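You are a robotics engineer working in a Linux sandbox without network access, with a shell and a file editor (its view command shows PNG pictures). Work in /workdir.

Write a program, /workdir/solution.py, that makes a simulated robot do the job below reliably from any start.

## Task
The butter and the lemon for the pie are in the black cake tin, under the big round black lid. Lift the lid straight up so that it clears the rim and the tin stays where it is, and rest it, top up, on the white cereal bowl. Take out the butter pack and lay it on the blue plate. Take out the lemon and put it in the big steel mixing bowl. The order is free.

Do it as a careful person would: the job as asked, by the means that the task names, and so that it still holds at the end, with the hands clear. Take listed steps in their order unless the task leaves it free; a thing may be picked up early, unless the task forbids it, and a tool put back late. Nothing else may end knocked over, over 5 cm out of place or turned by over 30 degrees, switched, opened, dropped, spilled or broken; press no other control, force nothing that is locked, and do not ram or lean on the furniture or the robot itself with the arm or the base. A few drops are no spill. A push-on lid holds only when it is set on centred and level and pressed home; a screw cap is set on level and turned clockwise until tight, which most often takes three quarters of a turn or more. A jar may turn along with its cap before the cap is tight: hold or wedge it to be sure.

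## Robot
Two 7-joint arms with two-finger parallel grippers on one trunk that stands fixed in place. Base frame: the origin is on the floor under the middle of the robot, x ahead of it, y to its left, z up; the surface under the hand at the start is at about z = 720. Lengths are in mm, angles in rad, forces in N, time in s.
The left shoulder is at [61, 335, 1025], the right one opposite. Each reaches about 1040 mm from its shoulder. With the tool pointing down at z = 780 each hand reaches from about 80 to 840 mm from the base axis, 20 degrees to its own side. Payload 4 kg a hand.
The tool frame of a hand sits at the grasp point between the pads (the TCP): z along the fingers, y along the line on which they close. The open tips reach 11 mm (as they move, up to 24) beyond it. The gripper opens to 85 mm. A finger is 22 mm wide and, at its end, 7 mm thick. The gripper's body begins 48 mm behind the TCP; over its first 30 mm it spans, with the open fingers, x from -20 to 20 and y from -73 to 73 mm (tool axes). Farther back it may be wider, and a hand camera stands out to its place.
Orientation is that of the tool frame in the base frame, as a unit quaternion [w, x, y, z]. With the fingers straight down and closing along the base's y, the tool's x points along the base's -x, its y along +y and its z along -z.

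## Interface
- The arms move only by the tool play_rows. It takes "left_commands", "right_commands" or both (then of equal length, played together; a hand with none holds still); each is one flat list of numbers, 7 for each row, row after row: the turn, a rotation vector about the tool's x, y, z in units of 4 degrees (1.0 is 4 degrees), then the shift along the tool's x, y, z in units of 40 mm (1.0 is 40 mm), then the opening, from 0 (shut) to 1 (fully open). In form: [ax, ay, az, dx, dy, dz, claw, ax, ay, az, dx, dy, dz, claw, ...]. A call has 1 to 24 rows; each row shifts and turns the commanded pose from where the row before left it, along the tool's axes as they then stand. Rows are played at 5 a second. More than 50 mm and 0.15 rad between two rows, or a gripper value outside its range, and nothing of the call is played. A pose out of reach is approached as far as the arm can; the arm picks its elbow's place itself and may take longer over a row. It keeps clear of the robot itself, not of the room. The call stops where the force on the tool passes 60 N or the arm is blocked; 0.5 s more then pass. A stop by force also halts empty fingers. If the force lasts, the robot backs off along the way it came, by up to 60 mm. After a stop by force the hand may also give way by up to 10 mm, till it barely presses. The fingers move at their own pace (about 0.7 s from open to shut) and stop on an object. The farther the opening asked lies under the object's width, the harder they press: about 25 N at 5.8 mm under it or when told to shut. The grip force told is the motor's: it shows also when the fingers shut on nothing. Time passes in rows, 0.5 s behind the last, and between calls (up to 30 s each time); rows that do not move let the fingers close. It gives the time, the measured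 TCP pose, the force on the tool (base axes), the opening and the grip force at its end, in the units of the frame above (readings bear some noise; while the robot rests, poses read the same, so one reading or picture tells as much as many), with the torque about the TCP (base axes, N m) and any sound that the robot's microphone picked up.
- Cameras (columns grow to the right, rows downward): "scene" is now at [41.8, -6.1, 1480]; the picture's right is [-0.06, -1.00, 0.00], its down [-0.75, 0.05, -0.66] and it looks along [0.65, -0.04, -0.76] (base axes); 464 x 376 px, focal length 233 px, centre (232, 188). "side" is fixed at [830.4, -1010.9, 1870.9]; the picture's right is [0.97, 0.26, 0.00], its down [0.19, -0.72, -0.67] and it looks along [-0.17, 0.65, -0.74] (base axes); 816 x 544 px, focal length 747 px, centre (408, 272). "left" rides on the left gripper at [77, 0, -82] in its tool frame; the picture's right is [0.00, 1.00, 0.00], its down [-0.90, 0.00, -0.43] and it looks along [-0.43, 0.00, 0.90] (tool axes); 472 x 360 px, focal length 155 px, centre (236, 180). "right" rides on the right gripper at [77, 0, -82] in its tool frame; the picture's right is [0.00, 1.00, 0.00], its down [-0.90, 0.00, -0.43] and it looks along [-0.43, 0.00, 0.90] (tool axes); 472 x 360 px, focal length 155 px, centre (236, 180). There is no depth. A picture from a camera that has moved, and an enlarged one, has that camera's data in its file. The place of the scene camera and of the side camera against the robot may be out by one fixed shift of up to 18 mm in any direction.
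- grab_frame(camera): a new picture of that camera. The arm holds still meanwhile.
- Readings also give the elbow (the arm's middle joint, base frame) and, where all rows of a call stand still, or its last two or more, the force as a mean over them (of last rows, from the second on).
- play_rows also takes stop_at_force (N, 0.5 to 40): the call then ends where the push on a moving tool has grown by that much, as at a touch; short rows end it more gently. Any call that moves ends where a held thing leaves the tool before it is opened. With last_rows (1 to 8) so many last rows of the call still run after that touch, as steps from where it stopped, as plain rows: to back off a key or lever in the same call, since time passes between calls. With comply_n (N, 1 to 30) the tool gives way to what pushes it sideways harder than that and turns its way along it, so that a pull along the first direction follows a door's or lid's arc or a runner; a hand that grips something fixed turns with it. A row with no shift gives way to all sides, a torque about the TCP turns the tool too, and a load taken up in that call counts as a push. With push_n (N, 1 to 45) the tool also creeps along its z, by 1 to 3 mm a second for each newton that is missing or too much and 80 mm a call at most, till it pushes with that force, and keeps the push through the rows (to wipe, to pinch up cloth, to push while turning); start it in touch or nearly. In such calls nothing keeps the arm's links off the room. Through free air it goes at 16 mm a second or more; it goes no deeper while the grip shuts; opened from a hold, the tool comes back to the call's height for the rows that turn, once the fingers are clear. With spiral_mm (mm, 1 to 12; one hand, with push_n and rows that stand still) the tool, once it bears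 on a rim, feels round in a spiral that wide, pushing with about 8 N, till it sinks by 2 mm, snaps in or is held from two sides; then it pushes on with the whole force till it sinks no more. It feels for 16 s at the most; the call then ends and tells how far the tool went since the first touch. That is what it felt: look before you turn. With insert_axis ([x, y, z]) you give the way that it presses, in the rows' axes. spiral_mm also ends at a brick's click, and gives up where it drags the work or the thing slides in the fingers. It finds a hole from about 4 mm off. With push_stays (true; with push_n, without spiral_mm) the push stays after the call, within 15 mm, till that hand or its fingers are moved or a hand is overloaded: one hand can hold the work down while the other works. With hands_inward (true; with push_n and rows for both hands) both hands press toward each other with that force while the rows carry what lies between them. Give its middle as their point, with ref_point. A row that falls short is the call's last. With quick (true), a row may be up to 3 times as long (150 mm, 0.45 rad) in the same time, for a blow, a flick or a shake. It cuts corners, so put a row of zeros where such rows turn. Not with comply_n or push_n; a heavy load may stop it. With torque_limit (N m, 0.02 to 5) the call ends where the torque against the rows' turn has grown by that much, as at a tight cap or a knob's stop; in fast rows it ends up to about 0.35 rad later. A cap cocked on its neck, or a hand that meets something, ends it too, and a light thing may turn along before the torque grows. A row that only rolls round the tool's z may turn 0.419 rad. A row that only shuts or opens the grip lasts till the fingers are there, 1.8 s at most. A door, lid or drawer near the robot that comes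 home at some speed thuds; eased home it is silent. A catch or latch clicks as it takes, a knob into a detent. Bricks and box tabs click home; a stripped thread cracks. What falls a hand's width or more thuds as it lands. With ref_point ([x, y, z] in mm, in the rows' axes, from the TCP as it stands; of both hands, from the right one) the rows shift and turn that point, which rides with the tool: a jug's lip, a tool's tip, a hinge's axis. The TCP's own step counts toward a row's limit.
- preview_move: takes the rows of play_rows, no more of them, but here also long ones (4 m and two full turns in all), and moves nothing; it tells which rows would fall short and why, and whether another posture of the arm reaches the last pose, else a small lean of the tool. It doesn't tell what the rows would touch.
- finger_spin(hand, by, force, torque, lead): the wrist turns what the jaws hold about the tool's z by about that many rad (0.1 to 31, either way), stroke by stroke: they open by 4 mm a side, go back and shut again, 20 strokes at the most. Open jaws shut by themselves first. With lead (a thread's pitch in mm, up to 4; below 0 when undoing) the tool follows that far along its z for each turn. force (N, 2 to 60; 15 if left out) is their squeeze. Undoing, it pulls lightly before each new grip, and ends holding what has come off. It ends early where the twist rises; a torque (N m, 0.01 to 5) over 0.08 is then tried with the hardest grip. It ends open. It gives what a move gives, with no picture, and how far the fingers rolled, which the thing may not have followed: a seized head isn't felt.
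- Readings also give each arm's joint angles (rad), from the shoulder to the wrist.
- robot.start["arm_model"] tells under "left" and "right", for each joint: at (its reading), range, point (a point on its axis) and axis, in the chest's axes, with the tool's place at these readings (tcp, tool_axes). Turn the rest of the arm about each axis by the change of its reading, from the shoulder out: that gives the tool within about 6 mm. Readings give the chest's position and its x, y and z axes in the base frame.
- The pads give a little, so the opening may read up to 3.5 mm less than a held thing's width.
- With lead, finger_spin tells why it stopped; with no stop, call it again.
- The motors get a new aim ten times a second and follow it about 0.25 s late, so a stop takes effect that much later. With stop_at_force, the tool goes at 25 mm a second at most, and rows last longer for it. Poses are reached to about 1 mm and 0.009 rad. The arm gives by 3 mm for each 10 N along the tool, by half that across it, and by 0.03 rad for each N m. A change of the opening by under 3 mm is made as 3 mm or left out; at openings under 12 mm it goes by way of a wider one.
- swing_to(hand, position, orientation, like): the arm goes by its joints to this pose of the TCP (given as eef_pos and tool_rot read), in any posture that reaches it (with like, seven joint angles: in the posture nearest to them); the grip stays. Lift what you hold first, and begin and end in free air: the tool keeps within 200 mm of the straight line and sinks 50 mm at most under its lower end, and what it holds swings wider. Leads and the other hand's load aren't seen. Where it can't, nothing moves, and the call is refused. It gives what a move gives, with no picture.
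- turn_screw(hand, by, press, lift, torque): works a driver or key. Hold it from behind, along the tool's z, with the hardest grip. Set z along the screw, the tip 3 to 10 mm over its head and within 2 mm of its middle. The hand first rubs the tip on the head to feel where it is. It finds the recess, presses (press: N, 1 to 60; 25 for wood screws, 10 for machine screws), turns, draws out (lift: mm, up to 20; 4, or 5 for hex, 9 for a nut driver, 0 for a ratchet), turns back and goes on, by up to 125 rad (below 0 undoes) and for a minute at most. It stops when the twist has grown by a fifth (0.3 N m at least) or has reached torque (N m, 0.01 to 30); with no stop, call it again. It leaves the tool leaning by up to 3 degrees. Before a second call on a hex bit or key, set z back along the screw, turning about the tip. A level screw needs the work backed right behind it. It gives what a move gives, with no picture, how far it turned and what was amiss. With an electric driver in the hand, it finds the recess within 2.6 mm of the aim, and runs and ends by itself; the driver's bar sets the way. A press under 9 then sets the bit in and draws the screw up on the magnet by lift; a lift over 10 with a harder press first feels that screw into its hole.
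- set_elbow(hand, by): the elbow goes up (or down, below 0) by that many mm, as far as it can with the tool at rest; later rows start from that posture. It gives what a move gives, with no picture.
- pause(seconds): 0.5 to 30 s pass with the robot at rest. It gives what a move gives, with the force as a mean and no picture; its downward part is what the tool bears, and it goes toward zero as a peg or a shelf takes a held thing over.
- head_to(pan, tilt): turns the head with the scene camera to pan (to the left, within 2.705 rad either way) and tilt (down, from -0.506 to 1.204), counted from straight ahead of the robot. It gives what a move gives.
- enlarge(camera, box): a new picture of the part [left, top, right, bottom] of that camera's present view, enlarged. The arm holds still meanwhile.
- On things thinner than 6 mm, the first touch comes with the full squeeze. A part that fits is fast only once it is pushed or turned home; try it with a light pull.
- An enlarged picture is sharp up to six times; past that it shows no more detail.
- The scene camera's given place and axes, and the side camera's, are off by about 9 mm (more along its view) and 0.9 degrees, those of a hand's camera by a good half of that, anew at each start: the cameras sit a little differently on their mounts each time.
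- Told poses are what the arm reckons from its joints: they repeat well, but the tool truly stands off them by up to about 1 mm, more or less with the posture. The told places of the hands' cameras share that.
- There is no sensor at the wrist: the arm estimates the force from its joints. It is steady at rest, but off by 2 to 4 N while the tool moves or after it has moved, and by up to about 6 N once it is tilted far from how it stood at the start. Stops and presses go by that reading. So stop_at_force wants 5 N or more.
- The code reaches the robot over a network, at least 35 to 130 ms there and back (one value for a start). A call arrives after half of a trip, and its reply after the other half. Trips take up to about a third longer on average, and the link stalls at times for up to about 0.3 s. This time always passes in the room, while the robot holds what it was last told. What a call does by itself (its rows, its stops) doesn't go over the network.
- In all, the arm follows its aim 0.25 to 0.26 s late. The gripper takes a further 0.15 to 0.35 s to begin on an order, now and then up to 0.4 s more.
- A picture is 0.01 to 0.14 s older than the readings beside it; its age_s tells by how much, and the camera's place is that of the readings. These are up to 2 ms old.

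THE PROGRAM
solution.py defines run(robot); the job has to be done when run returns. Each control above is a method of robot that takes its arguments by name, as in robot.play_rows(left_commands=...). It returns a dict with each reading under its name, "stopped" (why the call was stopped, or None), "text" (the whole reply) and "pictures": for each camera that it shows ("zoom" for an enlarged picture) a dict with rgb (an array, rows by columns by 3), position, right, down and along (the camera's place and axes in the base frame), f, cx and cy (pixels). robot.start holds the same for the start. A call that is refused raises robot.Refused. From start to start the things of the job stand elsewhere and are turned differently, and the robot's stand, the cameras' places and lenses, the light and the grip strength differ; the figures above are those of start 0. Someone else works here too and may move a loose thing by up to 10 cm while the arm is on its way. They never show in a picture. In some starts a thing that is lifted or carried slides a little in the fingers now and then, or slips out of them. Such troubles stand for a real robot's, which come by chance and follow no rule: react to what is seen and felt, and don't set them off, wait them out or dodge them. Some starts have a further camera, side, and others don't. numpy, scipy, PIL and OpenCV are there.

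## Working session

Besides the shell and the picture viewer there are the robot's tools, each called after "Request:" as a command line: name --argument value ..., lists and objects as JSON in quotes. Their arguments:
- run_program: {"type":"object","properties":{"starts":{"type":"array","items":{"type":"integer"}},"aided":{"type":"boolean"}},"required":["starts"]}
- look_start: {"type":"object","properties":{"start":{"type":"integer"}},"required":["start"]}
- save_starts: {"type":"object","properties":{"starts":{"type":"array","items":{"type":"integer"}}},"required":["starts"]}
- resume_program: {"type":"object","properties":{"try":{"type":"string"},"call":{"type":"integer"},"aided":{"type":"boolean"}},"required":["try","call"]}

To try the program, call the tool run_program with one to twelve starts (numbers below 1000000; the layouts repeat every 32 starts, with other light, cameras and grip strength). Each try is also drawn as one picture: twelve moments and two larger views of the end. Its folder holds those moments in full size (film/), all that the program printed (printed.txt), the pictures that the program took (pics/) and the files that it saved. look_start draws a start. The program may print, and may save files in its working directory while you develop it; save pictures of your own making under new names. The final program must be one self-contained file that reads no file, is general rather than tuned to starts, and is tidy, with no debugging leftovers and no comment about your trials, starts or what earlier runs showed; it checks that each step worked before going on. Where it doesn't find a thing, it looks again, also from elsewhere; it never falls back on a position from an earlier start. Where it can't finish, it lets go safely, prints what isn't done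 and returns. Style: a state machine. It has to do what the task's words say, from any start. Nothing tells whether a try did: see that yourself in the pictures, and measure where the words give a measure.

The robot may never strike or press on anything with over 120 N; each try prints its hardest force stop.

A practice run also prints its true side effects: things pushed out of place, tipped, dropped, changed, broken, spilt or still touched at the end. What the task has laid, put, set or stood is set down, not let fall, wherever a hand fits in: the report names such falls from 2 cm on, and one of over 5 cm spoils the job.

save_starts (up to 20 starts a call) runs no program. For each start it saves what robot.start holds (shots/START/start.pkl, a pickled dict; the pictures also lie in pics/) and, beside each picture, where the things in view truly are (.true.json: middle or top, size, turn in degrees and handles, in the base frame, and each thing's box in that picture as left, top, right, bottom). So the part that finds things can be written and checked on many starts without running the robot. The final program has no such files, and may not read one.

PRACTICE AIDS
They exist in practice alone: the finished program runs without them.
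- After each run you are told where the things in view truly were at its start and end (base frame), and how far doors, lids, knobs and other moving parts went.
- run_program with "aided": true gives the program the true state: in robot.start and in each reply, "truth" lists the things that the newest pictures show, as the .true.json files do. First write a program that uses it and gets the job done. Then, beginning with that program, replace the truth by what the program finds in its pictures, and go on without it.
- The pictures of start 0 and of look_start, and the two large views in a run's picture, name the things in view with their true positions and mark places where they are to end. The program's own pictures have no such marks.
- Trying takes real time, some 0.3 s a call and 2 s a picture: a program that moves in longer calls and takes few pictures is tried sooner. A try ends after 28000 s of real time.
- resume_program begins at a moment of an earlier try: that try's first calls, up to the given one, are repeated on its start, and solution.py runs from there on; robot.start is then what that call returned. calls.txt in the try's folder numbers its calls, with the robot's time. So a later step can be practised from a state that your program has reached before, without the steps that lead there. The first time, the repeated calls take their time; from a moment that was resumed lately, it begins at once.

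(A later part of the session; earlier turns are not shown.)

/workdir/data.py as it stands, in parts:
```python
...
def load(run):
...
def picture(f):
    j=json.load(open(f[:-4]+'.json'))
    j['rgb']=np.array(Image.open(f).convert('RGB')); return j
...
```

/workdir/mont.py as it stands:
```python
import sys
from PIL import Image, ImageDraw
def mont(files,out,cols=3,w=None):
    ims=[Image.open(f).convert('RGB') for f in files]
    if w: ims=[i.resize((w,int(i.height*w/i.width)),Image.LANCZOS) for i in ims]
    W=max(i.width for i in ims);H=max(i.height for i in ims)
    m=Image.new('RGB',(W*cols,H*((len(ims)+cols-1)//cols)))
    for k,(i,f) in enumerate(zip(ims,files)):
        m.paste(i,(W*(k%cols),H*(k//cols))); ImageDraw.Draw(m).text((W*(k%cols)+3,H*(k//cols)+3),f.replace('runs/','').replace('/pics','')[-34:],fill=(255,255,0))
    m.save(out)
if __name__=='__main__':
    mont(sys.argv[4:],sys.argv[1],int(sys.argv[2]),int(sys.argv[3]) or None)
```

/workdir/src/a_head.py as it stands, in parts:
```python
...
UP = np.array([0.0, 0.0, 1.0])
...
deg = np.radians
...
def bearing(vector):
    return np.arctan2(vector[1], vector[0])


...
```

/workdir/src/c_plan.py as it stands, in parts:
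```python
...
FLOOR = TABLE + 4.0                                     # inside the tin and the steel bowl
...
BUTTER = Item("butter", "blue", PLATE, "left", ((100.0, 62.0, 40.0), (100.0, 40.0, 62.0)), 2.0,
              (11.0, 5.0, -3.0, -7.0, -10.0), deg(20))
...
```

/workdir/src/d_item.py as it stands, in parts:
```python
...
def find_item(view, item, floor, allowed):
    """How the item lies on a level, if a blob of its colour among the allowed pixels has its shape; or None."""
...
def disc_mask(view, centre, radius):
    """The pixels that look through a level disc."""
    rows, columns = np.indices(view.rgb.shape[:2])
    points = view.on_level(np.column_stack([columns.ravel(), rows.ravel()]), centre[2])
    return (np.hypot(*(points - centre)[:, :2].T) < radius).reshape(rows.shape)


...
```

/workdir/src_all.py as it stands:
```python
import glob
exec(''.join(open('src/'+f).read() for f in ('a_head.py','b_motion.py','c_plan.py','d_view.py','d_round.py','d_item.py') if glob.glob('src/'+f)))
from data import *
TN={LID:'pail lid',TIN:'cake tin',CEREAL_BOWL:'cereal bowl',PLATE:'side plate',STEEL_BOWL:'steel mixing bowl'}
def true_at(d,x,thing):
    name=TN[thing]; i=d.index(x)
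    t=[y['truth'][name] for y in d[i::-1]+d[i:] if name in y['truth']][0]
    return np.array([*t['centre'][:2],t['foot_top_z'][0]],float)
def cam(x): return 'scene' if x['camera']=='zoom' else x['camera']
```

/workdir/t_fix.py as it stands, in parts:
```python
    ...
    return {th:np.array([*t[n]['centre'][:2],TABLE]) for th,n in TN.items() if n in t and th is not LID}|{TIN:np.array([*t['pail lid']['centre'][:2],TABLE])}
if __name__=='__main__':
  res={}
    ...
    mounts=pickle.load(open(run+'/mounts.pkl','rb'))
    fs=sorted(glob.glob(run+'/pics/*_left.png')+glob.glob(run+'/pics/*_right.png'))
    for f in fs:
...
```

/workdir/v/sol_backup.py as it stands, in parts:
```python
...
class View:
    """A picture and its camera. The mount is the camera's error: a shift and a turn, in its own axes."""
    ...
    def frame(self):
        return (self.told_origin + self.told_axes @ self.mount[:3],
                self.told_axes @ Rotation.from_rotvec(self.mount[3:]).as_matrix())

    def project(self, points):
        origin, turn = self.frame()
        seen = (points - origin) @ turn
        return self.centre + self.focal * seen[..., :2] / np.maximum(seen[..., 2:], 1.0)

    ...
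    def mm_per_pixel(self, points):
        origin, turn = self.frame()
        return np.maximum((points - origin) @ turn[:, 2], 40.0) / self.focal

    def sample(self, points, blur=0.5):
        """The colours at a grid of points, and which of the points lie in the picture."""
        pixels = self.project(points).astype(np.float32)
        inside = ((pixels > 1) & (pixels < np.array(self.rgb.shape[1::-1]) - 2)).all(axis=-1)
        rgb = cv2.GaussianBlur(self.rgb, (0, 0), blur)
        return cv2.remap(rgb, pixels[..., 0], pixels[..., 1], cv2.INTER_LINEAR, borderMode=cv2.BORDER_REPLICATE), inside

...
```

View /workdir/runs/054_start79/film.png

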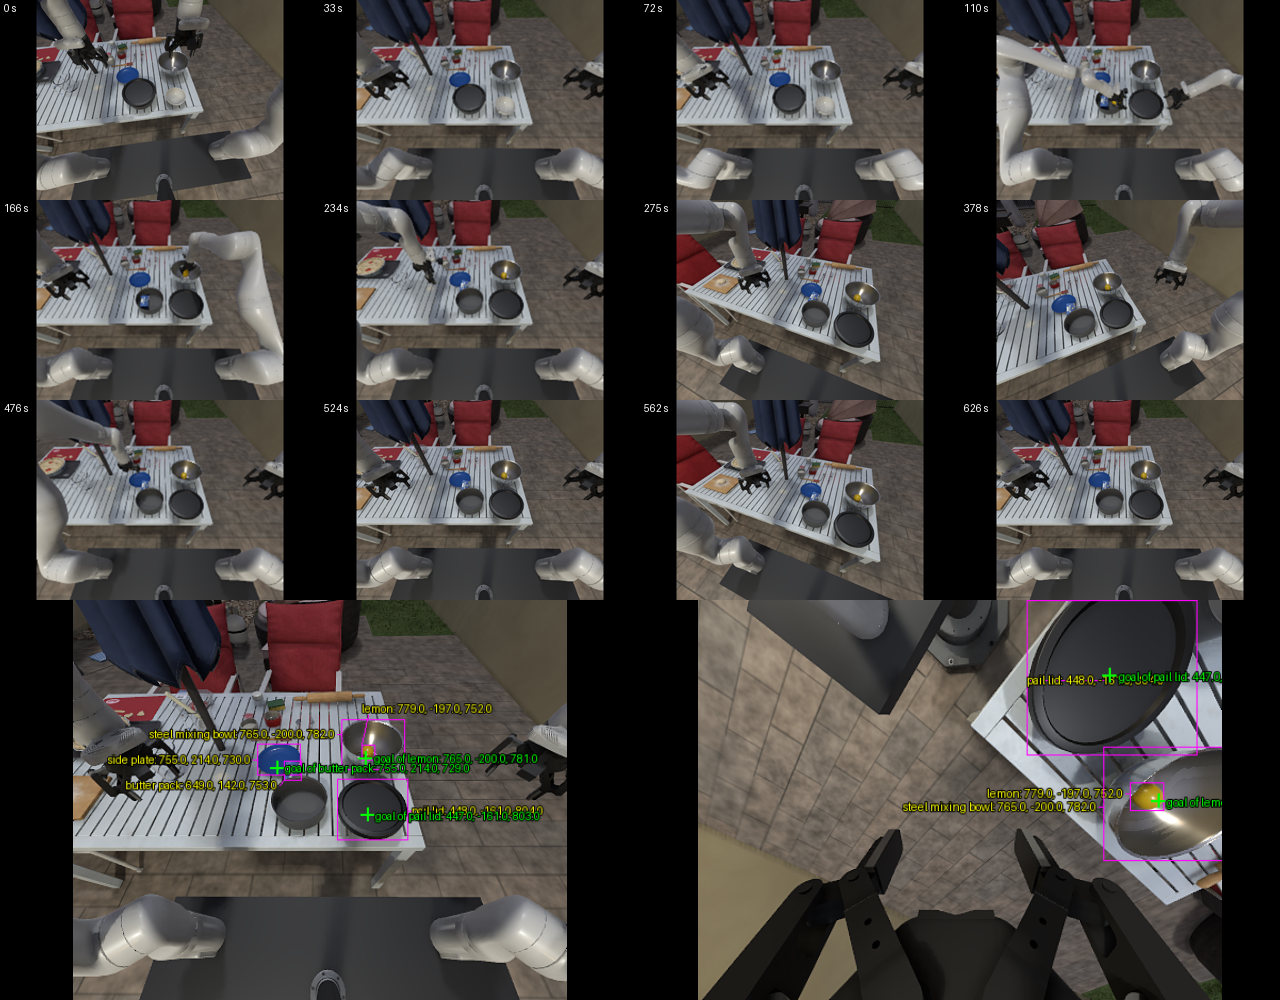

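```bash
cd /workdir; P=runs/054_start79/pics; python3 mont.py v/m.png 2 800 $P/287_left.png $P/293_left.png $P/296_left.png $P/321_zoom.png; python3 -c "import cv2; print(cv2.__version__, hasattr(cv2,'SIFT_create'))"
```

```text
4.12.0 True
```

View /workdir/v/m.png

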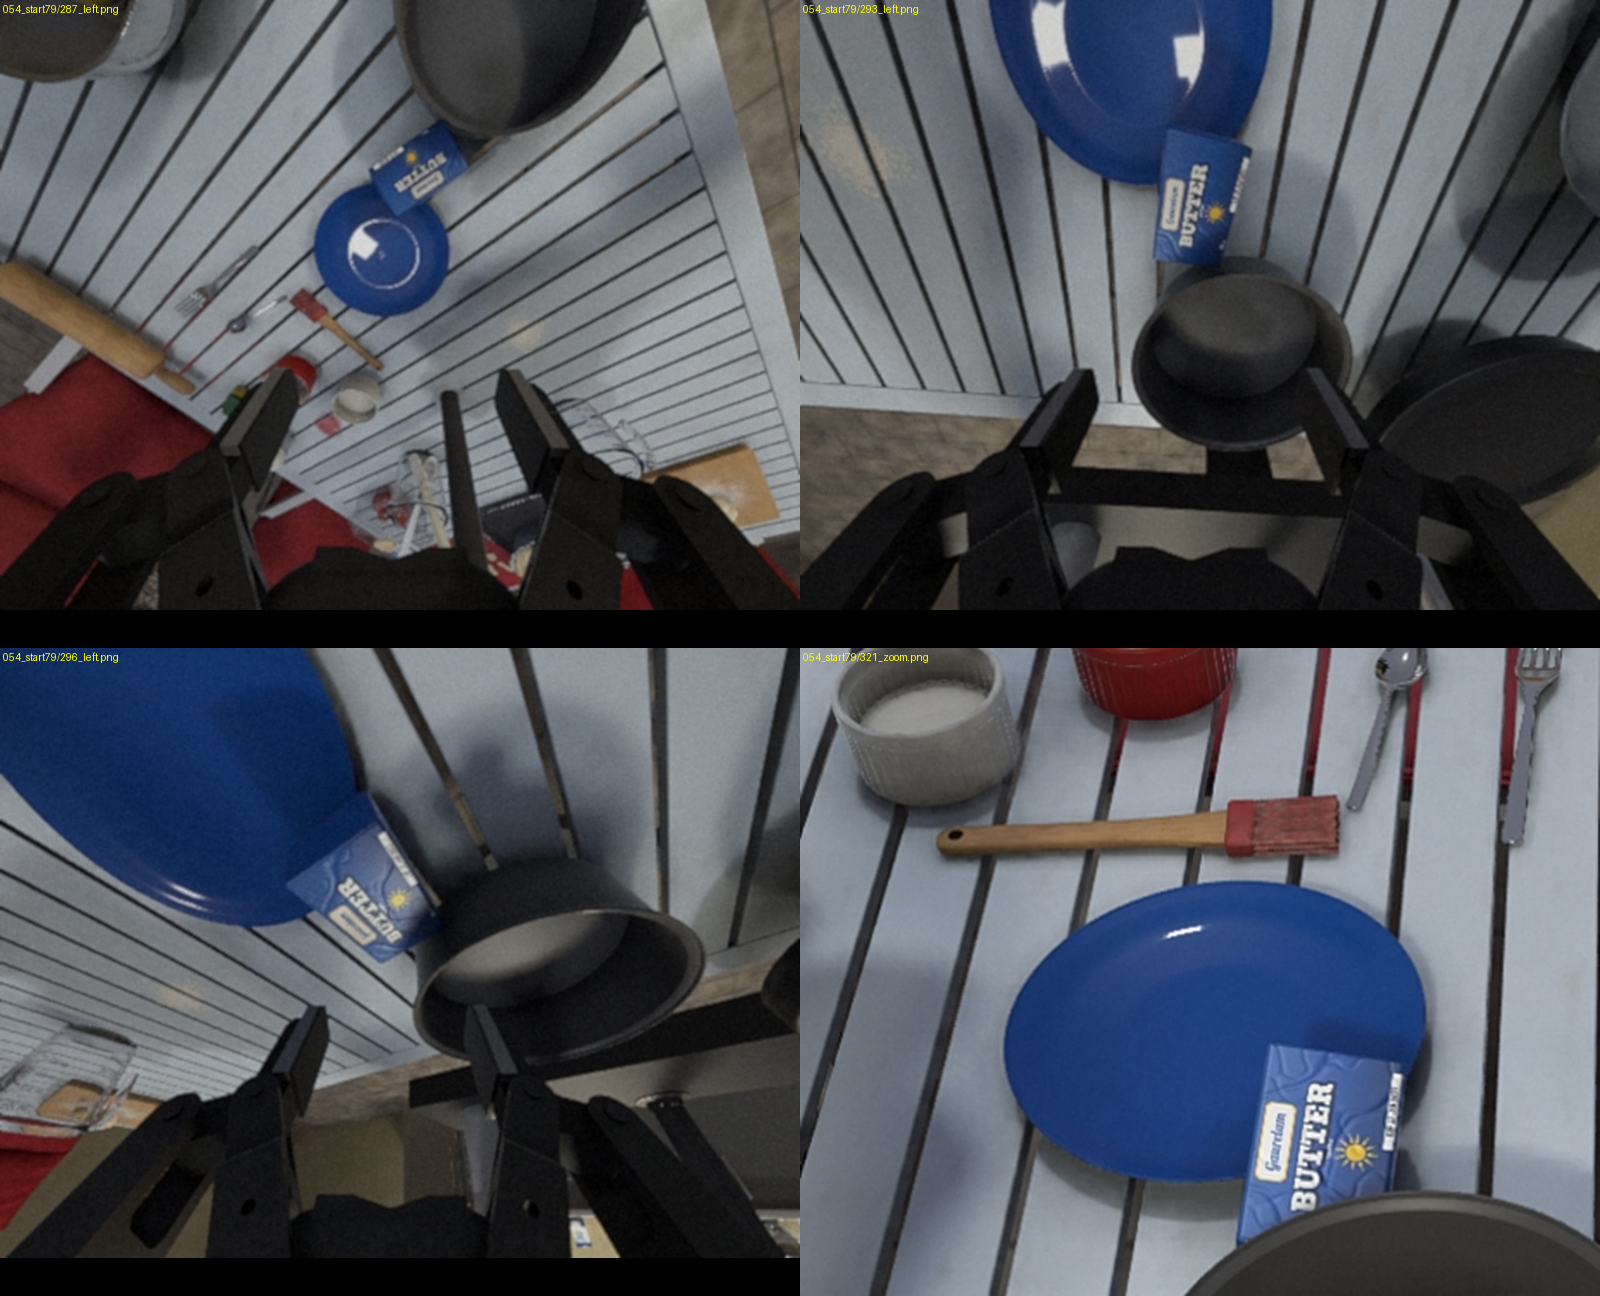

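```bash
cd /workdir; grep -c swing runs/054_*/dev.txt; for r in runs/054_* runs/03[67]_*; do awk '/^put_item/{p=1} /^(leave_item|let_go)/{p=0} p&&/^swing/{print FILENAME, $0}' $r/dev.txt; done; cat > t_sift.py <<'E'
exec(open('t_fix.py').read().split("if __name__")[0])
def up(v,k):
    v.rgb=cv2.resize(v.rgb,None,fx=k,fy=k,interpolation=cv2.INTER_CUBIC); v.focal*=k; v.centre=(v.centre+0.5)*k-0.5; return v
def features(gray):
    kp,d=cv2.SIFT_create(contrastThreshold=0.02).detectAndCompute(np.uint8(np.clip(gray,0,255)),None)
    return np.array([k.pt for k in kp]),d
def learn(view,lying):
    turn=Rotation.from_rotvec(lying.yaw*UP).as_matrix()
    face=np.stack(np.broadcast_arrays(np.arange(-50,50,.5)[None,:],np.arange(31,-31,-.5)[:,None],20.),axis=-1)
    g=view.sample(lying.centre+face@turn.T)[0][...,0]
    Image.fromarray(np.uint8(np.clip(g,0,255))).save('v/a.png')
    px,d=features(g)
    return np.column_stack([px[:,0]/2-50,31-px[:,1]/2,np.full(len(px),20.)]),d
def find(view,pr):
    px,d=features(view.rgb[...,0])
    pairs=np.array([(a.queryIdx,a.trainIdx) for a,b in cv2.BFMatcher().knnMatch(pr[1],d,k=2) if a.distance<0.8*b.distance])
    if len(pairs)<6: return len(pairs),0
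    P,p=pr[0][pairs[:,0]],px[pairs[:,1]]
    H,inl=cv2.findHomography(P[:,:2],p,cv2.RANSAC,2.0)
    inl=inl[:,0]>0
    if inl.sum()<6: return len(pairs),inl.sum()
    _,r,t=cv2.solvePnP(P[inl],(p[inl]-view.centre)/view.focal,np.eye(3),None,flags=cv2.SOLVEPNP_SQPNP)
    o,ax=view.frame(); R=ax@Rotation.from_rotvec(r[:,0]).as_matrix()
    return len(pairs),int(inl.sum()),np.round(o+ax@t[:,0],1).tolist(),round(np.degrees(bearing(R[:,0]))),np.round(R[:,2],2).tolist()
run='runs/054_start79'; m=pickle.load(open(run+'/mounts.pkl','rb'))
fs=sorted(glob.glob(run+'/pics/*_left.png')+glob.glob(run+'/pics/*_zoom.png'))
pr=None
for f in fs:
    n=int(os.path.basename(f)[:3])
    if n<95 or n>330: continue
    cam='left' if 'left' in f else 'scene'
    v=View(cam,picture(f),m[cam])
    if pr is None:
        ly=cam=='left' and find_item(v,BUTTER,FLOOR,disc_mask(v,np.array([500,100,795.]),105))
        if ly: pr=learn(v,ly); print(f,len(pr[0]),ly.centre)
        continue
    print(f[-14:],find(up(v,3 if cam=='left' else 1.5),pr))
E
python3 t_sift.py
```

```text
runs/054_start107/dev.txt:4
runs/054_start132/dev.txt:4
runs/054_start141/dev.txt:5
runs/054_start151/dev.txt:4
runs/054_start155/dev.txt:4
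runs/054_start74/dev.txt:5
runs/054_start79/dev.txt:4
runs/054_start95/dev.txt:5
runs/036_start73/dev.txt swing t=178
runs/054_start79/pics/137_left.png 61 [500.63799128 142.46428968 744.        ]
s/140_left.png (25, 18, [503.1, 141.5, 747.9], 0, [-0.05, 0.06, 1.0])
s/153_left.png (21, 17, [501.1, 108.5, 743.4], 0, [0.01, -0.22, 0.97])
s/156_left.png (29, 21, [500.8, 104.3, 743.6], 0, [0.01, -0.02, 1.0])
s/164_left.png (4, 0)
s/171_zoom.png (11, 9, [630.1, 156.2, 772.7], -8, [-0.17, -0.2, 0.97])
s/172_zoom.png (2, 0)
s/177_left.png (5, 0)
s/181_zoom.png (14, 7, [515.3, 115.9, 908.4], -3, [-0.01, 0.44, 0.9])
s/186_left.png (30, 21, [648.5, 158.7, 753.0], -8, [-0.21, -0.13, 0.97])
s/190_zoom.png (11, 7, [646.8, 161.8, 755.8], -7, [-0.21, -0.26, 0.94])
s/194_zoom.png (3, 0)
s/198_zoom.png (6, np.int64(5))
s/206_left.png (18, 12, [657.9, 165.4, 765.4], -22, [-0.71, -0.39, 0.58])
s/217_left.png (29, 22, [651.1, 157.6, 765.1], -8, [-0.32, 0.0, 0.95])
s/224_left.png (25, 18, [650.7, 160.0, 757.5], -9, [-0.27, -0.18, 0.95])
s/227_left.png (11, 6, [635.4, 170.8, 775.2], 16, [0.51, -0.79, 0.34])
s/231_left.png (23, 21, [649.5, 157.0, 755.6], -8, [-0.22, -0.02, 0.98])
s/242_zoom.png (8, np.int64(4))
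s/243_zoom.png (1, 0)
s/247_left.png (2, 0)
s/251_zoom.png (17, 9, [673.3, 159.2, 762.7], -53, [-0.97, -0.15, 0.17])
s/256_left.png (28, 22, [650.7, 158.0, 758.3], -7, [-0.25, -0.14, 0.96])
s/260_zoom.png (6, np.int64(4))
s/264_zoom.png (6, np.int64(4))
s/268_zoom.png (5, 0)
s/276_left.png (19, 10, [655.8, 164.3, 768.8], -22, [-0.69, -0.45, 0.56])
s/287_left.png (25, 18, [650.1, 158.6, 758.2], -7, [-0.25, -0.13, 0.96])
s/293_left.png (24, 20, [650.5, 159.2, 755.8], -8, [-0.26, -0.23, 0.94])
s/296_left.png (10, 7, [649.3, 158.3, 754.2], -8, [-0.21, -0.17, 0.96])
s/301_left.png (29, 23, [649.8, 155.8, 755.7], -8, [-0.24, -0.05, 0.97])
s/312_zoom.png (8, 6, [511.9, 108.4, 936.9], -108, [-0.96, 0.29, -0.01])
s/313_zoom.png (0, 0)
s/317_left.png (7, np.int64(0))
s/321_zoom.png (19, 11, [651.4, 152.7, 752.9], -4, [-0.2, -0.16, 0.97])
s/326_left.png (30, 20, [650.6, 152.8, 755.8], -4, [-0.21, -0.16, 0.96])
s/330_zoom.png (6, np.int64(5))
```

```bash
cd /workdir; cat > t_ncc.py <<'E'
exec(open('t_fix.py').read().split("if __name__")[0])
import time
def level_grid(xs, ys, z):
    return np.stack(np.broadcast_arrays(xs[:, None], ys[None, :], z), axis=-1)
STEP=1.5
FACE=level_grid(np.arange(-48,49,STEP),np.arange(-28.5,29,STEP),20.)
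def turned(yaw): return Rotation.from_rotvec(yaw*UP).as_matrix()
def pattern(red, blur):
    p=ndimage.gaussian_filter(red,blur/STEP)-ndimage.gaussian_filter(red,10/STEP)
    return p/(np.linalg.norm(p)+1e-6)
def red_at(view,points):
    return ndimage.map_coordinates(view.rgb[...,0],np.moveaxis(view.project(points)[...,::-1],-1,0),order=1,mode='nearest')
def learn(view,ly): return red_at(view,ly.centre+FACE@turned(ly.yaw).T)
def find(view,known,middle,reach):
    steps=np.arange(-reach-50,reach+50,2*STEP); grid=level_grid(steps,steps,0.)
    small=np.float32(cv2.GaussianBlur(known,(0,0),1.5)[::2,::2])
    guesses=[]
    for yaw in deg(np.arange(0,360,12)):
        pts=middle+grid@turned(yaw).T
        red=view.sample(pts,max(0.5,2/view.mm_per_pixel(middle)))[0][...,0]
        m=cv2.matchTemplate(red,small,cv2.TM_CCOEFF_NORMED)
        b=np.unravel_index(np.argmax(m),m.shape)
        guesses.append((m[b],pts[b]-turned(yaw)@FACE[0,0],yaw))
    guesses.sort(key=lambda g:-g[0])
    out=[]
    for sc,c,yaw in guesses[:3]:
        v=np.zeros(6)
        def pose(v): return c+v[:3], Rotation.from_rotvec(v[3:]/50).as_matrix()@turned(yaw)
        def err(v,blur):
            cc,T=pose(v); return np.append((pattern(red_at(view,cc+FACE@T.T),blur)-pattern(known,blur)).ravel(),v/400)
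        for blur in (3,1.2):
            r=least_squares(lambda w:err(w-10,blur),v+10,diff_step=0.03,max_nfev=20); v=r.x-10
        cc,T=pose(v)
        out.append((round(1-r.cost,2),round(float(sc),2),np.round(cc,1).tolist(),round(np.degrees(bearing(T[:,0]))),np.round(T[:,2],2).tolist()))
    return max(out)
if __name__=='__main__':
  run='runs/054_start79'; m=pickle.load(open(run+'/mounts.pkl','rb'))
  fs=sorted(glob.glob(run+'/pics/*_left.png')+glob.glob(run+'/pics/*_zoom.png')+glob.glob(run+'/pics/*_right.png'))
  pr=None
  for f in fs:
    n=int(os.path.basename(f)[:3])
    if n<130 or n>330: continue
    cam=f[:-4].split('_')[-1].replace('zoom','scene')
    v=View(cam,picture(f),m[cam])
    if pr is None:
        ly=cam=='left' and find_item(v,BUTTER,FLOOR,disc_mask(v,np.array([500,100,795.]),105))
        if ly: pr=learn(v,ly); print(f,ly.centre)
        continue
    t=time.time(); print(f[-14:],find(v,pr,np.array([600,140,768.]),200),round(time.time()-t,1))
E
python3 t_ncc.py
```

```text
runs/054_start79/pics/137_left.png [500.63799128 142.46428968 744.        ]
s/140_left.png (np.float64(0.96), 0.88, [500.4, 142.6, 742.8], 0, [-0.0, 0.0, 1.0]) 0.4
s/153_left.png (np.float64(0.97), 0.9, [502.3, 104.0, 744.6], 0, [-0.03, -0.01, 1.0]) 0.6
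s/156_left.png (np.float64(0.98), 0.96, [502.2, 102.8, 745.6], 1, [-0.03, 0.06, 1.0]) 0.4
s/164_left.png (np.float64(0.42), 0.69, [512.7, 129.0, 775.4], 78, [-0.23, -0.78, 0.58]) 0.5
s/171_zoom.png (np.float64(0.94), 0.84, [652.1, 160.2, 752.8], -9, [-0.25, -0.16, 0.96]) 0.3
s/172_zoom.png (np.float64(0.23), 0.52, [474.1, -21.3, 748.5], -143, [-0.0, -0.05, 1.0]) 0.5
s/177_left.png (np.float64(0.25), 0.63, [526.2, 185.1, 723.2], -160, [-0.23, -0.8, 0.55]) 0.4
s/181_zoom.png (np.float64(0.95), 0.82, [649.3, 159.2, 755.3], -9, [-0.22, -0.13, 0.97]) 0.4
s/186_left.png (np.float64(0.97), 0.93, [648.4, 158.6, 753.1], -8, [-0.19, -0.12, 0.97]) 0.5
s/190_zoom.png (np.float64(0.94), 0.84, [651.6, 160.1, 753.3], -9, [-0.24, -0.16, 0.96]) 0.4
s/194_zoom.png (np.float64(0.91), 0.84, [657.6, 157.7, 750.1], -9, [-0.24, -0.14, 0.96]) 0.4
s/198_zoom.png (np.float64(0.9), 0.84, [647.2, 161.4, 755.5], -8, [-0.27, -0.19, 0.94]) 0.6
/201_right.png (np.float64(0.35), 0.64, [399.7, 1.7, 734.8], 14, [0.3, -0.35, 0.89]) 0.5
s/206_left.png (np.float64(0.93), 0.88, [653.4, 161.4, 751.6], -9, [-0.3, -0.15, 0.94]) 0.4
/212_right.png (np.float64(0.12), 0.59, [434.1, -80.5, 754.1], 11, [0.01, 0.14, 0.99]) 0.4
s/217_left.png (np.float64(0.96), 0.9, [647.9, 159.4, 750.7], -8, [-0.14, -0.08, 0.99]) 0.4
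s/224_left.png (np.float64(0.97), 0.86, [649.2, 158.9, 754.5], -8, [-0.2, -0.12, 0.97]) 0.4
s/227_left.png (np.float64(0.89), 0.76, [651.0, 157.5, 756.9], -8, [-0.24, -0.1, 0.97]) 0.4
s/231_left.png (np.float64(0.97), 0.85, [649.1, 158.8, 754.0], -8, [-0.19, -0.11, 0.98]) 0.4
s/242_zoom.png (np.float64(0.94), 0.85, [651.0, 158.1, 753.6], -8, [-0.23, -0.15, 0.96]) 0.4
s/243_zoom.png (np.float64(0.2), 0.52, [575.4, -46.4, 747.1], 50, [-0.09, -0.4, 0.91]) 0.3
s/247_left.png (np.float64(0.28), 0.63, [527.7, 188.0, 715.6], -162, [-0.31, -0.81, 0.5]) 0.4
s/251_zoom.png (np.float64(0.95), 0.83, [648.4, 156.9, 755.9], -8, [-0.22, -0.13, 0.97]) 0.4
s/256_left.png (np.float64(0.97), 0.92, [648.5, 157.1, 753.9], -7, [-0.19, -0.14, 0.97]) 0.5
s/260_zoom.png (np.float64(0.94), 0.85, [650.3, 157.8, 754.4], -8, [-0.23, -0.15, 0.96]) 0.4
s/264_zoom.png (np.float64(0.88), 0.8, [661.7, 157.0, 746.1], -7, [-0.25, -0.15, 0.96]) 0.4
s/268_zoom.png (np.float64(0.89), 0.85, [638.9, 156.8, 763.7], -8, [-0.23, -0.13, 0.97]) 0.4
/271_right.png (np.float64(0.32), 0.64, [398.7, 2.1, 735.4], 12, [0.19, -0.46, 0.87]) 0.5
s/276_left.png (np.float64(0.94), 0.88, [654.7, 160.0, 750.2], -9, [-0.32, -0.15, 0.94]) 0.5
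/281_right.png (np.float64(0.21), 0.58, [434.9, -60.3, 780.6], -5, [0.01, 0.12, 0.99]) 0.5
s/287_left.png (np.float64(0.96), 0.9, [648.3, 158.1, 751.9], -7, [-0.16, -0.12, 0.98]) 0.4
s/293_left.png (np.float64(0.97), 0.87, [648.9, 157.1, 753.6], -7, [-0.18, -0.13, 0.97]) 0.4
s/296_left.png (np.float64(0.88), 0.75, [651.9, 153.9, 758.0], -7, [-0.24, -0.08, 0.97]) 0.4
s/301_left.png (np.float64(0.97), 0.87, [649.1, 157.1, 753.8], -7, [-0.2, -0.11, 0.97]) 0.4
s/312_zoom.png (np.float64(0.94), 0.86, [658.7, 154.3, 746.3], -5, [-0.24, -0.16, 0.96]) 0.4
s/313_zoom.png (np.float64(0.23), 0.52, [580.9, -48.9, 734.6], 51, [-0.09, -0.34, 0.94]) 0.3
s/317_left.png (np.float64(0.25), 0.63, [532.0, 186.5, 719.4], -165, [-0.35, -0.79, 0.5]) 0.4
s/321_zoom.png (np.float64(0.95), 0.78, [646.6, 151.2, 758.4], -4, [-0.2, -0.14, 0.97]) 0.4
s/326_left.png (np.float64(0.97), 0.9, [650.1, 152.2, 754.1], -4, [-0.19, -0.15, 0.97]) 0.5
s/330_zoom.png (np.float64(0.94), 0.8, [649.8, 152.5, 755.4], -4, [-0.21, -0.16, 0.96]) 0.4
```

```bash
cd /workdir && ls && cat build.sh && cat edit.py && wc -l src/*.py && cat src/a_head.py src/b_motion.py
```

```text
__pycache__
build.sh
data.py
edit.py
ex.py
lay.py
lib.py
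mont.py
mounts.pkl
pics
runs
shots
solution.py
src
src_all.py
start0
t_a.py
t_b.py
t_c.py
t_cal.py
t_close.py
t_dbg.py
t_fix.py
t_geo.py
t_geo2.py
t_item.py
t_kin.py
t_kin2.py
t_kin3.py
t_ncc.py
t_part.py
t_plan.py
t_plan2.py
t_plan3.py
t_print.py
t_prof.py
t_reg.py
t_regi.py
t_round.py
t_score.py
t_sift.py
t_tin.py
v
#!/bin/sh
cd /workdir
cat src/a_head.py src/b_motion.py src/c_plan.py src/d_view.py src/d_round.py src/d_item.py src/e_eyes.py src/f_job.py > solution.py
[ "$1" = dev ] && cat src/z_dev.py >> solution.py
python3 -m py_compile solution.py && wc -l solution.py
def sub(path, old, new):
    s = open(path).read()
    assert s.count(old) == 1, (path, s.count(old), old)
    open(path, 'w').write(s.replace(old, new))
A,B,C,V,R,I,EY,J,D=['src/'+n+'.py' for n in 'a_head b_motion c_plan d_view d_round d_item e_eyes f_job z_dev'.split()]
   47 src/a_head.py
  199 src/b_motion.py
  242 src/c_plan.py
   73 src/d_item.py
  123 src/d_round.py
   41 src/d_truth.py
   52 src/d_view.py
   49 src/e_eyes.py
  223 src/e_job0.py
  497 src/f_job.py
   40 src/x_elbow.py
   47 src/z_dev.py
 1633 total
"""Lift the lid off the cake tin onto the cereal bowl, then put the lemon into the steel
bowl and the butter on the blue plate.

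The lid is carried by both hands, cradled on their open fingers. The scene camera finds
things roughly; the hand cameras, calibrated against the lid, measure them.
Lengths are in mm and angles in rad, in the base frame. A hand pose is the vector
[x, y, z, yaw, lean_x, lean_y]: the yaw of the camera's side of the hand, and the
direction and angle by which the fingers lean from straight down.
"""
import itertools
from collections import Counter, namedtuple

import cv2
import numpy as np
from scipy import ndimage, signal
from scipy.optimize import least_squares
from scipy.spatial.transform import Rotation

HANDS = ("left", "right")
UP = np.array([0.0, 0.0, 1.0])
TABLE = 720.0
TRAVEL_Z = 920.0            # a hand and its load pass over everything at this height
deg = np.radians


class Trouble(Exception):
    """A step did not work out."""


def unit(angle):
    return np.array([np.cos(angle), np.sin(angle)])


def bearing(vector):
    return np.arctan2(vector[1], vector[0])


def distance(a, b):
    """Horizontal distance."""
    return float(np.hypot(a[0] - b[0], a[1] - b[1]))


def at_height(point, z):
    """The point or pose, moved straight up or down to a height."""
    return np.array([*point[:2], z, *point[3:]])


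# ---------------------------------------------------------------- poses and motion

SHOULDER = {"left": np.array([60.0, 330.0, 1025.0]), "right": np.array([60.0, -330.0, 1025.0])}
WRIST_TO_TCP = 309.5
ARM_SPAN = (280.0, 731.0)                               # shoulder to wrist
MIDDLE_YAW = {"left": deg(320), "right": deg(40)}       # the middle of the last joint's range
YAW_SPAN = deg(125)
FULL_GAP = 85.0
PARK = {"left": np.array([350.0, 400.0, 1060.0, deg(230), 0.0, 0.0]),
        "right": np.array([350.0, -420.0, 1060.0, deg(130), 0.0, 0.0])}
# Joint angles of either parked arm. With the elbows out, hands that lean inward keep their wrists within range.
ELBOW_UP = (-0.3, 0.0, 0.0, 1.8, 0.0, 1.3, 2.5)
ELBOW_OUT = (-1.25, 0.87, -2.05, 1.8, 0.75, 1.78, 1.45)


def axes(pose):
    """The tool's axes, as columns."""
    c, s = unit(pose[3])
    upright = np.array([[c, s, 0.0], [s, -c, 0.0], [0.0, 0.0, -1.0]])
    return Rotation.from_rotvec([pose[5], -pose[4], 0.0]).as_matrix() @ upright


def hand_yaw(hand, yaw):
    """The same direction, counted within the hand's own range."""
    return MIDDLE_YAW[hand] + (yaw - MIDDLE_YAW[hand] + np.pi) % (2 * np.pi) - np.pi


def pose_from_axes(hand, position, tool):
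    z = tool[:, 2]
    lean = unit(bearing(z)) * np.arccos(np.clip(-z[2], -1, 1))
    upright = Rotation.from_rotvec([-lean[1], lean[0], 0.0]).as_matrix() @ tool
    return np.array([*position, hand_yaw(hand, bearing(upright[:, 0])), *lean])


def pose_with(point, in_tool, yaw, lean):
    """The pose that brings a point of the tool frame to a point of the room."""
    pose = np.array([0.0, 0.0, 0.0, yaw, *lean])
    pose[:3] = point - axes(pose) @ in_tool
    return pose


def raised(pose, by):
    return pose + np.array([0, 0, by, 0, 0, 0])


def arm_stretch(hand, pose):
    return np.linalg.norm(pose[:3] - WRIST_TO_TCP * axes(pose)[:, 2] - SHOULDER[hand])


def reach_margin(hand, pose):
    """How far the wrist stays within the arm's span; negative if the pose is out of reach."""
    if abs(pose[3] - MIDDLE_YAW[hand]) > YAW_SPAN:
        return -100.0
    stretch = arm_stretch(hand, pose)
    return min(stretch - ARM_SPAN[0], ARM_SPAN[1] - stretch)


def within_reach(hand, pose):
    """The pose, drawn toward the shoulder if it lies too far out."""
    pose = pose.copy()
    while arm_stretch(hand, pose) > ARM_SPAN[1] - 8:
        pose[:2] += 2.0 * unit(bearing(SHOULDER[hand] - pose[:3]))
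    return pose


def eased(rows):
    """Fractions of a way that starts and ends gently; no step is over 1.5 / rows."""
    u = np.linspace(0, 1, max(int(np.ceil(rows)), 1) + 1)
    return 3 * u ** 2 - 2 * u ** 3


def straight_paths(starts, goals, step):
    """Paths of equal length for the hands, with at most a step between two poses."""
    ways = {hand: goals[hand] - starts[hand] for hand in goals}
    rows = max(max(np.linalg.norm(way[:3]) / step, (abs(way[3]) + np.hypot(*way[4:])) / 0.14) for way in ways.values())
    return {hand: [starts[hand] + s * ways[hand] for s in eased(1.5 * rows)] for hand in goals}


class Arms:
    """Moves the hands and keeps the newest readings."""

    def __init__(self, robot):
        self.robot = robot
        self.now = robot.start
        self.opening = {hand: min(self.gap(hand), FULL_GAP) for hand in HANDS}
        self.aim = self.poses()         # as last commanded

    def pose(self, hand):
        w, x, y, z = self.now[hand + "_tool_rot"]
        return pose_from_axes(hand, self.now[hand + "_eef_pos"], Rotation.from_quat([x, y, z, w]).as_matrix())

    def poses(self):
        return {hand: self.pose(hand) for hand in HANDS}

    def gap(self, hand):
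        return self.now[hand + "_finger_gap"]

    def squeeze(self, hand):
        return self.now[hand + "_finger_force"]

    def near(self, goals, tolerance=5.0):
        errors = [self.pose(hand) - goal for hand, goal in goals.items()]
        return all(np.linalg.norm(e[:3]) < tolerance and np.abs(e[3:]).max() < tolerance / 100 for e in errors)

    def pause(self, seconds):
        self.now = self.robot.pause(seconds=seconds)

    def commands(self, paths):
        commands = {hand + "_commands": [] for hand in paths}
        for hand, path in paths.items():
            for a, b in zip(path, path[1:]):
                turn = Rotation.from_matrix(axes(a).T @ axes(b)).as_rotvec() / deg(4)
                shift = axes(a).T @ (b[:3] - a[:3]) / 40
                commands[hand + "_commands"] += [*turn.tolist(), *shift.tolist(), self.opening[hand] / FULL_GAP]
        return commands

    def feasible(self, paths):
        """Whether the arms can follow the paths."""
        sparse = {hand: [path[round(k)] for k in np.linspace(0, len(path) - 1, min(len(path), 25))]
                  for hand, path in paths.items()}
        return "fall short" not in self.robot.preview_move(**self.commands(sparse))["text"]

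    def follow(self, paths, **options):
        """Play paths of equal length, each from its first pose on. True if they were played to their ends."""
        count = len(next(iter(paths.values()))) - 1
        for rows in np.array_split(np.arange(count), -(-count // 24)):
            part = {hand: path[rows[0]:rows[-1] + 2] for hand, path in paths.items()}
            self.now = self.robot.play_rows(**self.commands(part), **options)
            self.aim.update({hand: path[-1] for hand, path in part.items()})
            if self.now["stopped"] or not self.near({hand: self.aim[hand] for hand in paths}, 9.0):
                self.aim.update(self.reached(part))
                return False
        return True

    def reached(self, paths):
        """The poses up to which the hands have followed their paths."""
        fine = {hand: np.concatenate([np.linspace(a, b, 20) for a, b in zip(path, path[1:])])
                for hand, path in paths.items()}
        nearest = np.argmin(sum(((poses - self.pose(hand))[:, :3] ** 2).sum(axis=1) for hand, poses in fine.items()))
        return {hand: poses[nearest] for hand, poses in fine.items()}

    def attempt(self, goals, step=45.0, **options):
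        """Move the hands straight to their goals, by at most a step for each row. True if they got there."""
        return self.follow(straight_paths(self.poses(), goals, step), **options) and self.near(goals)

    def move(self, goals, step=45.0):
        """Move the hands through free air. A high hand that falls short gets there in another posture."""
        if self.attempt(goals, step):
            return
        for hand, goal in goals.items():
            if not self.now["stopped"] and not self.attempt({hand: goal}, step) and not self.now["stopped"]:
                if min(goal[2], self.pose(hand)[2]) > TRAVEL_Z - 10:
                    self.swing(hand, goal)
        if self.now["stopped"] or not self.near(goals):
            raise Trouble("a hand did not get to its place: %s" % (self.now["stopped"] or "out of reach"))

    def swing(self, hand, goal, posture=ELBOW_UP):
        x, y, z, w = Rotation.from_matrix(axes(goal)).as_quat().tolist()
        self.now = self.robot.swing_to(hand=hand, position=goal[:3].tolist(), orientation=[w, x, y, z],
                                       like=list(posture))
        self.aim[hand] = self.pose(hand)

    def feel(self, goals, step=20.0):
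        """Move the hands where they might touch something, and stop if they do."""
        self.attempt(goals, step, stop_at_force=12)
        if not self.near(goals, 6.0):
            raise Trouble("a hand met something on its way: %s" % (self.now["stopped"] or "out of reach"))

    def back_out(self, hands, by):
        """Draw the hands back along their fingers."""
        poses = {hand: self.pose(hand) for hand in hands}
        self.attempt({hand: pose - [*(by * axes(pose)[:, 2]), 0, 0, 0] for hand, pose in poses.items()}, step=14.0)

    def rise(self, hands):
        """Bring those of the hands that are low straight up to the travelling height."""
        goals = {hand: within_reach(hand, at_height(self.pose(hand), TRAVEL_Z))
                 for hand in hands if self.pose(hand)[2] < TRAVEL_Z - 10}
        if goals:
            self.move(goals, step=35.0)

    def park(self, hands=HANDS, posture=ELBOW_UP):
        """Take empty hands out of the way, open and with the arms in a known posture."""
        self.rise(hands)
        self.opening.update(dict.fromkeys(hands, FULL_GAP))
        goals = {hand: PARK[hand] for hand in hands if not self.near({hand: PARK[hand]})}
        goals = {hand: goal for hand, goal in goals.items()
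                 if self.feasible(straight_paths(self.poses(), {hand: goal}, 45.0))}
        if goals:
            self.move(goals)
        for hand in hands:
            wrist_off = np.abs(np.subtract(self.now[hand + "_joint angles"], posture)[4:]).max()
            if wrist_off > 0.5 or not self.near({hand: PARK[hand]}):
                self.swing(hand, PARK[hand], posture)

    def set_gap(self, hand, gap):
        self.opening[hand] = float(np.clip(gap, 0, FULL_GAP))
        self.follow({hand: [self.pose(hand)] * 2})
```

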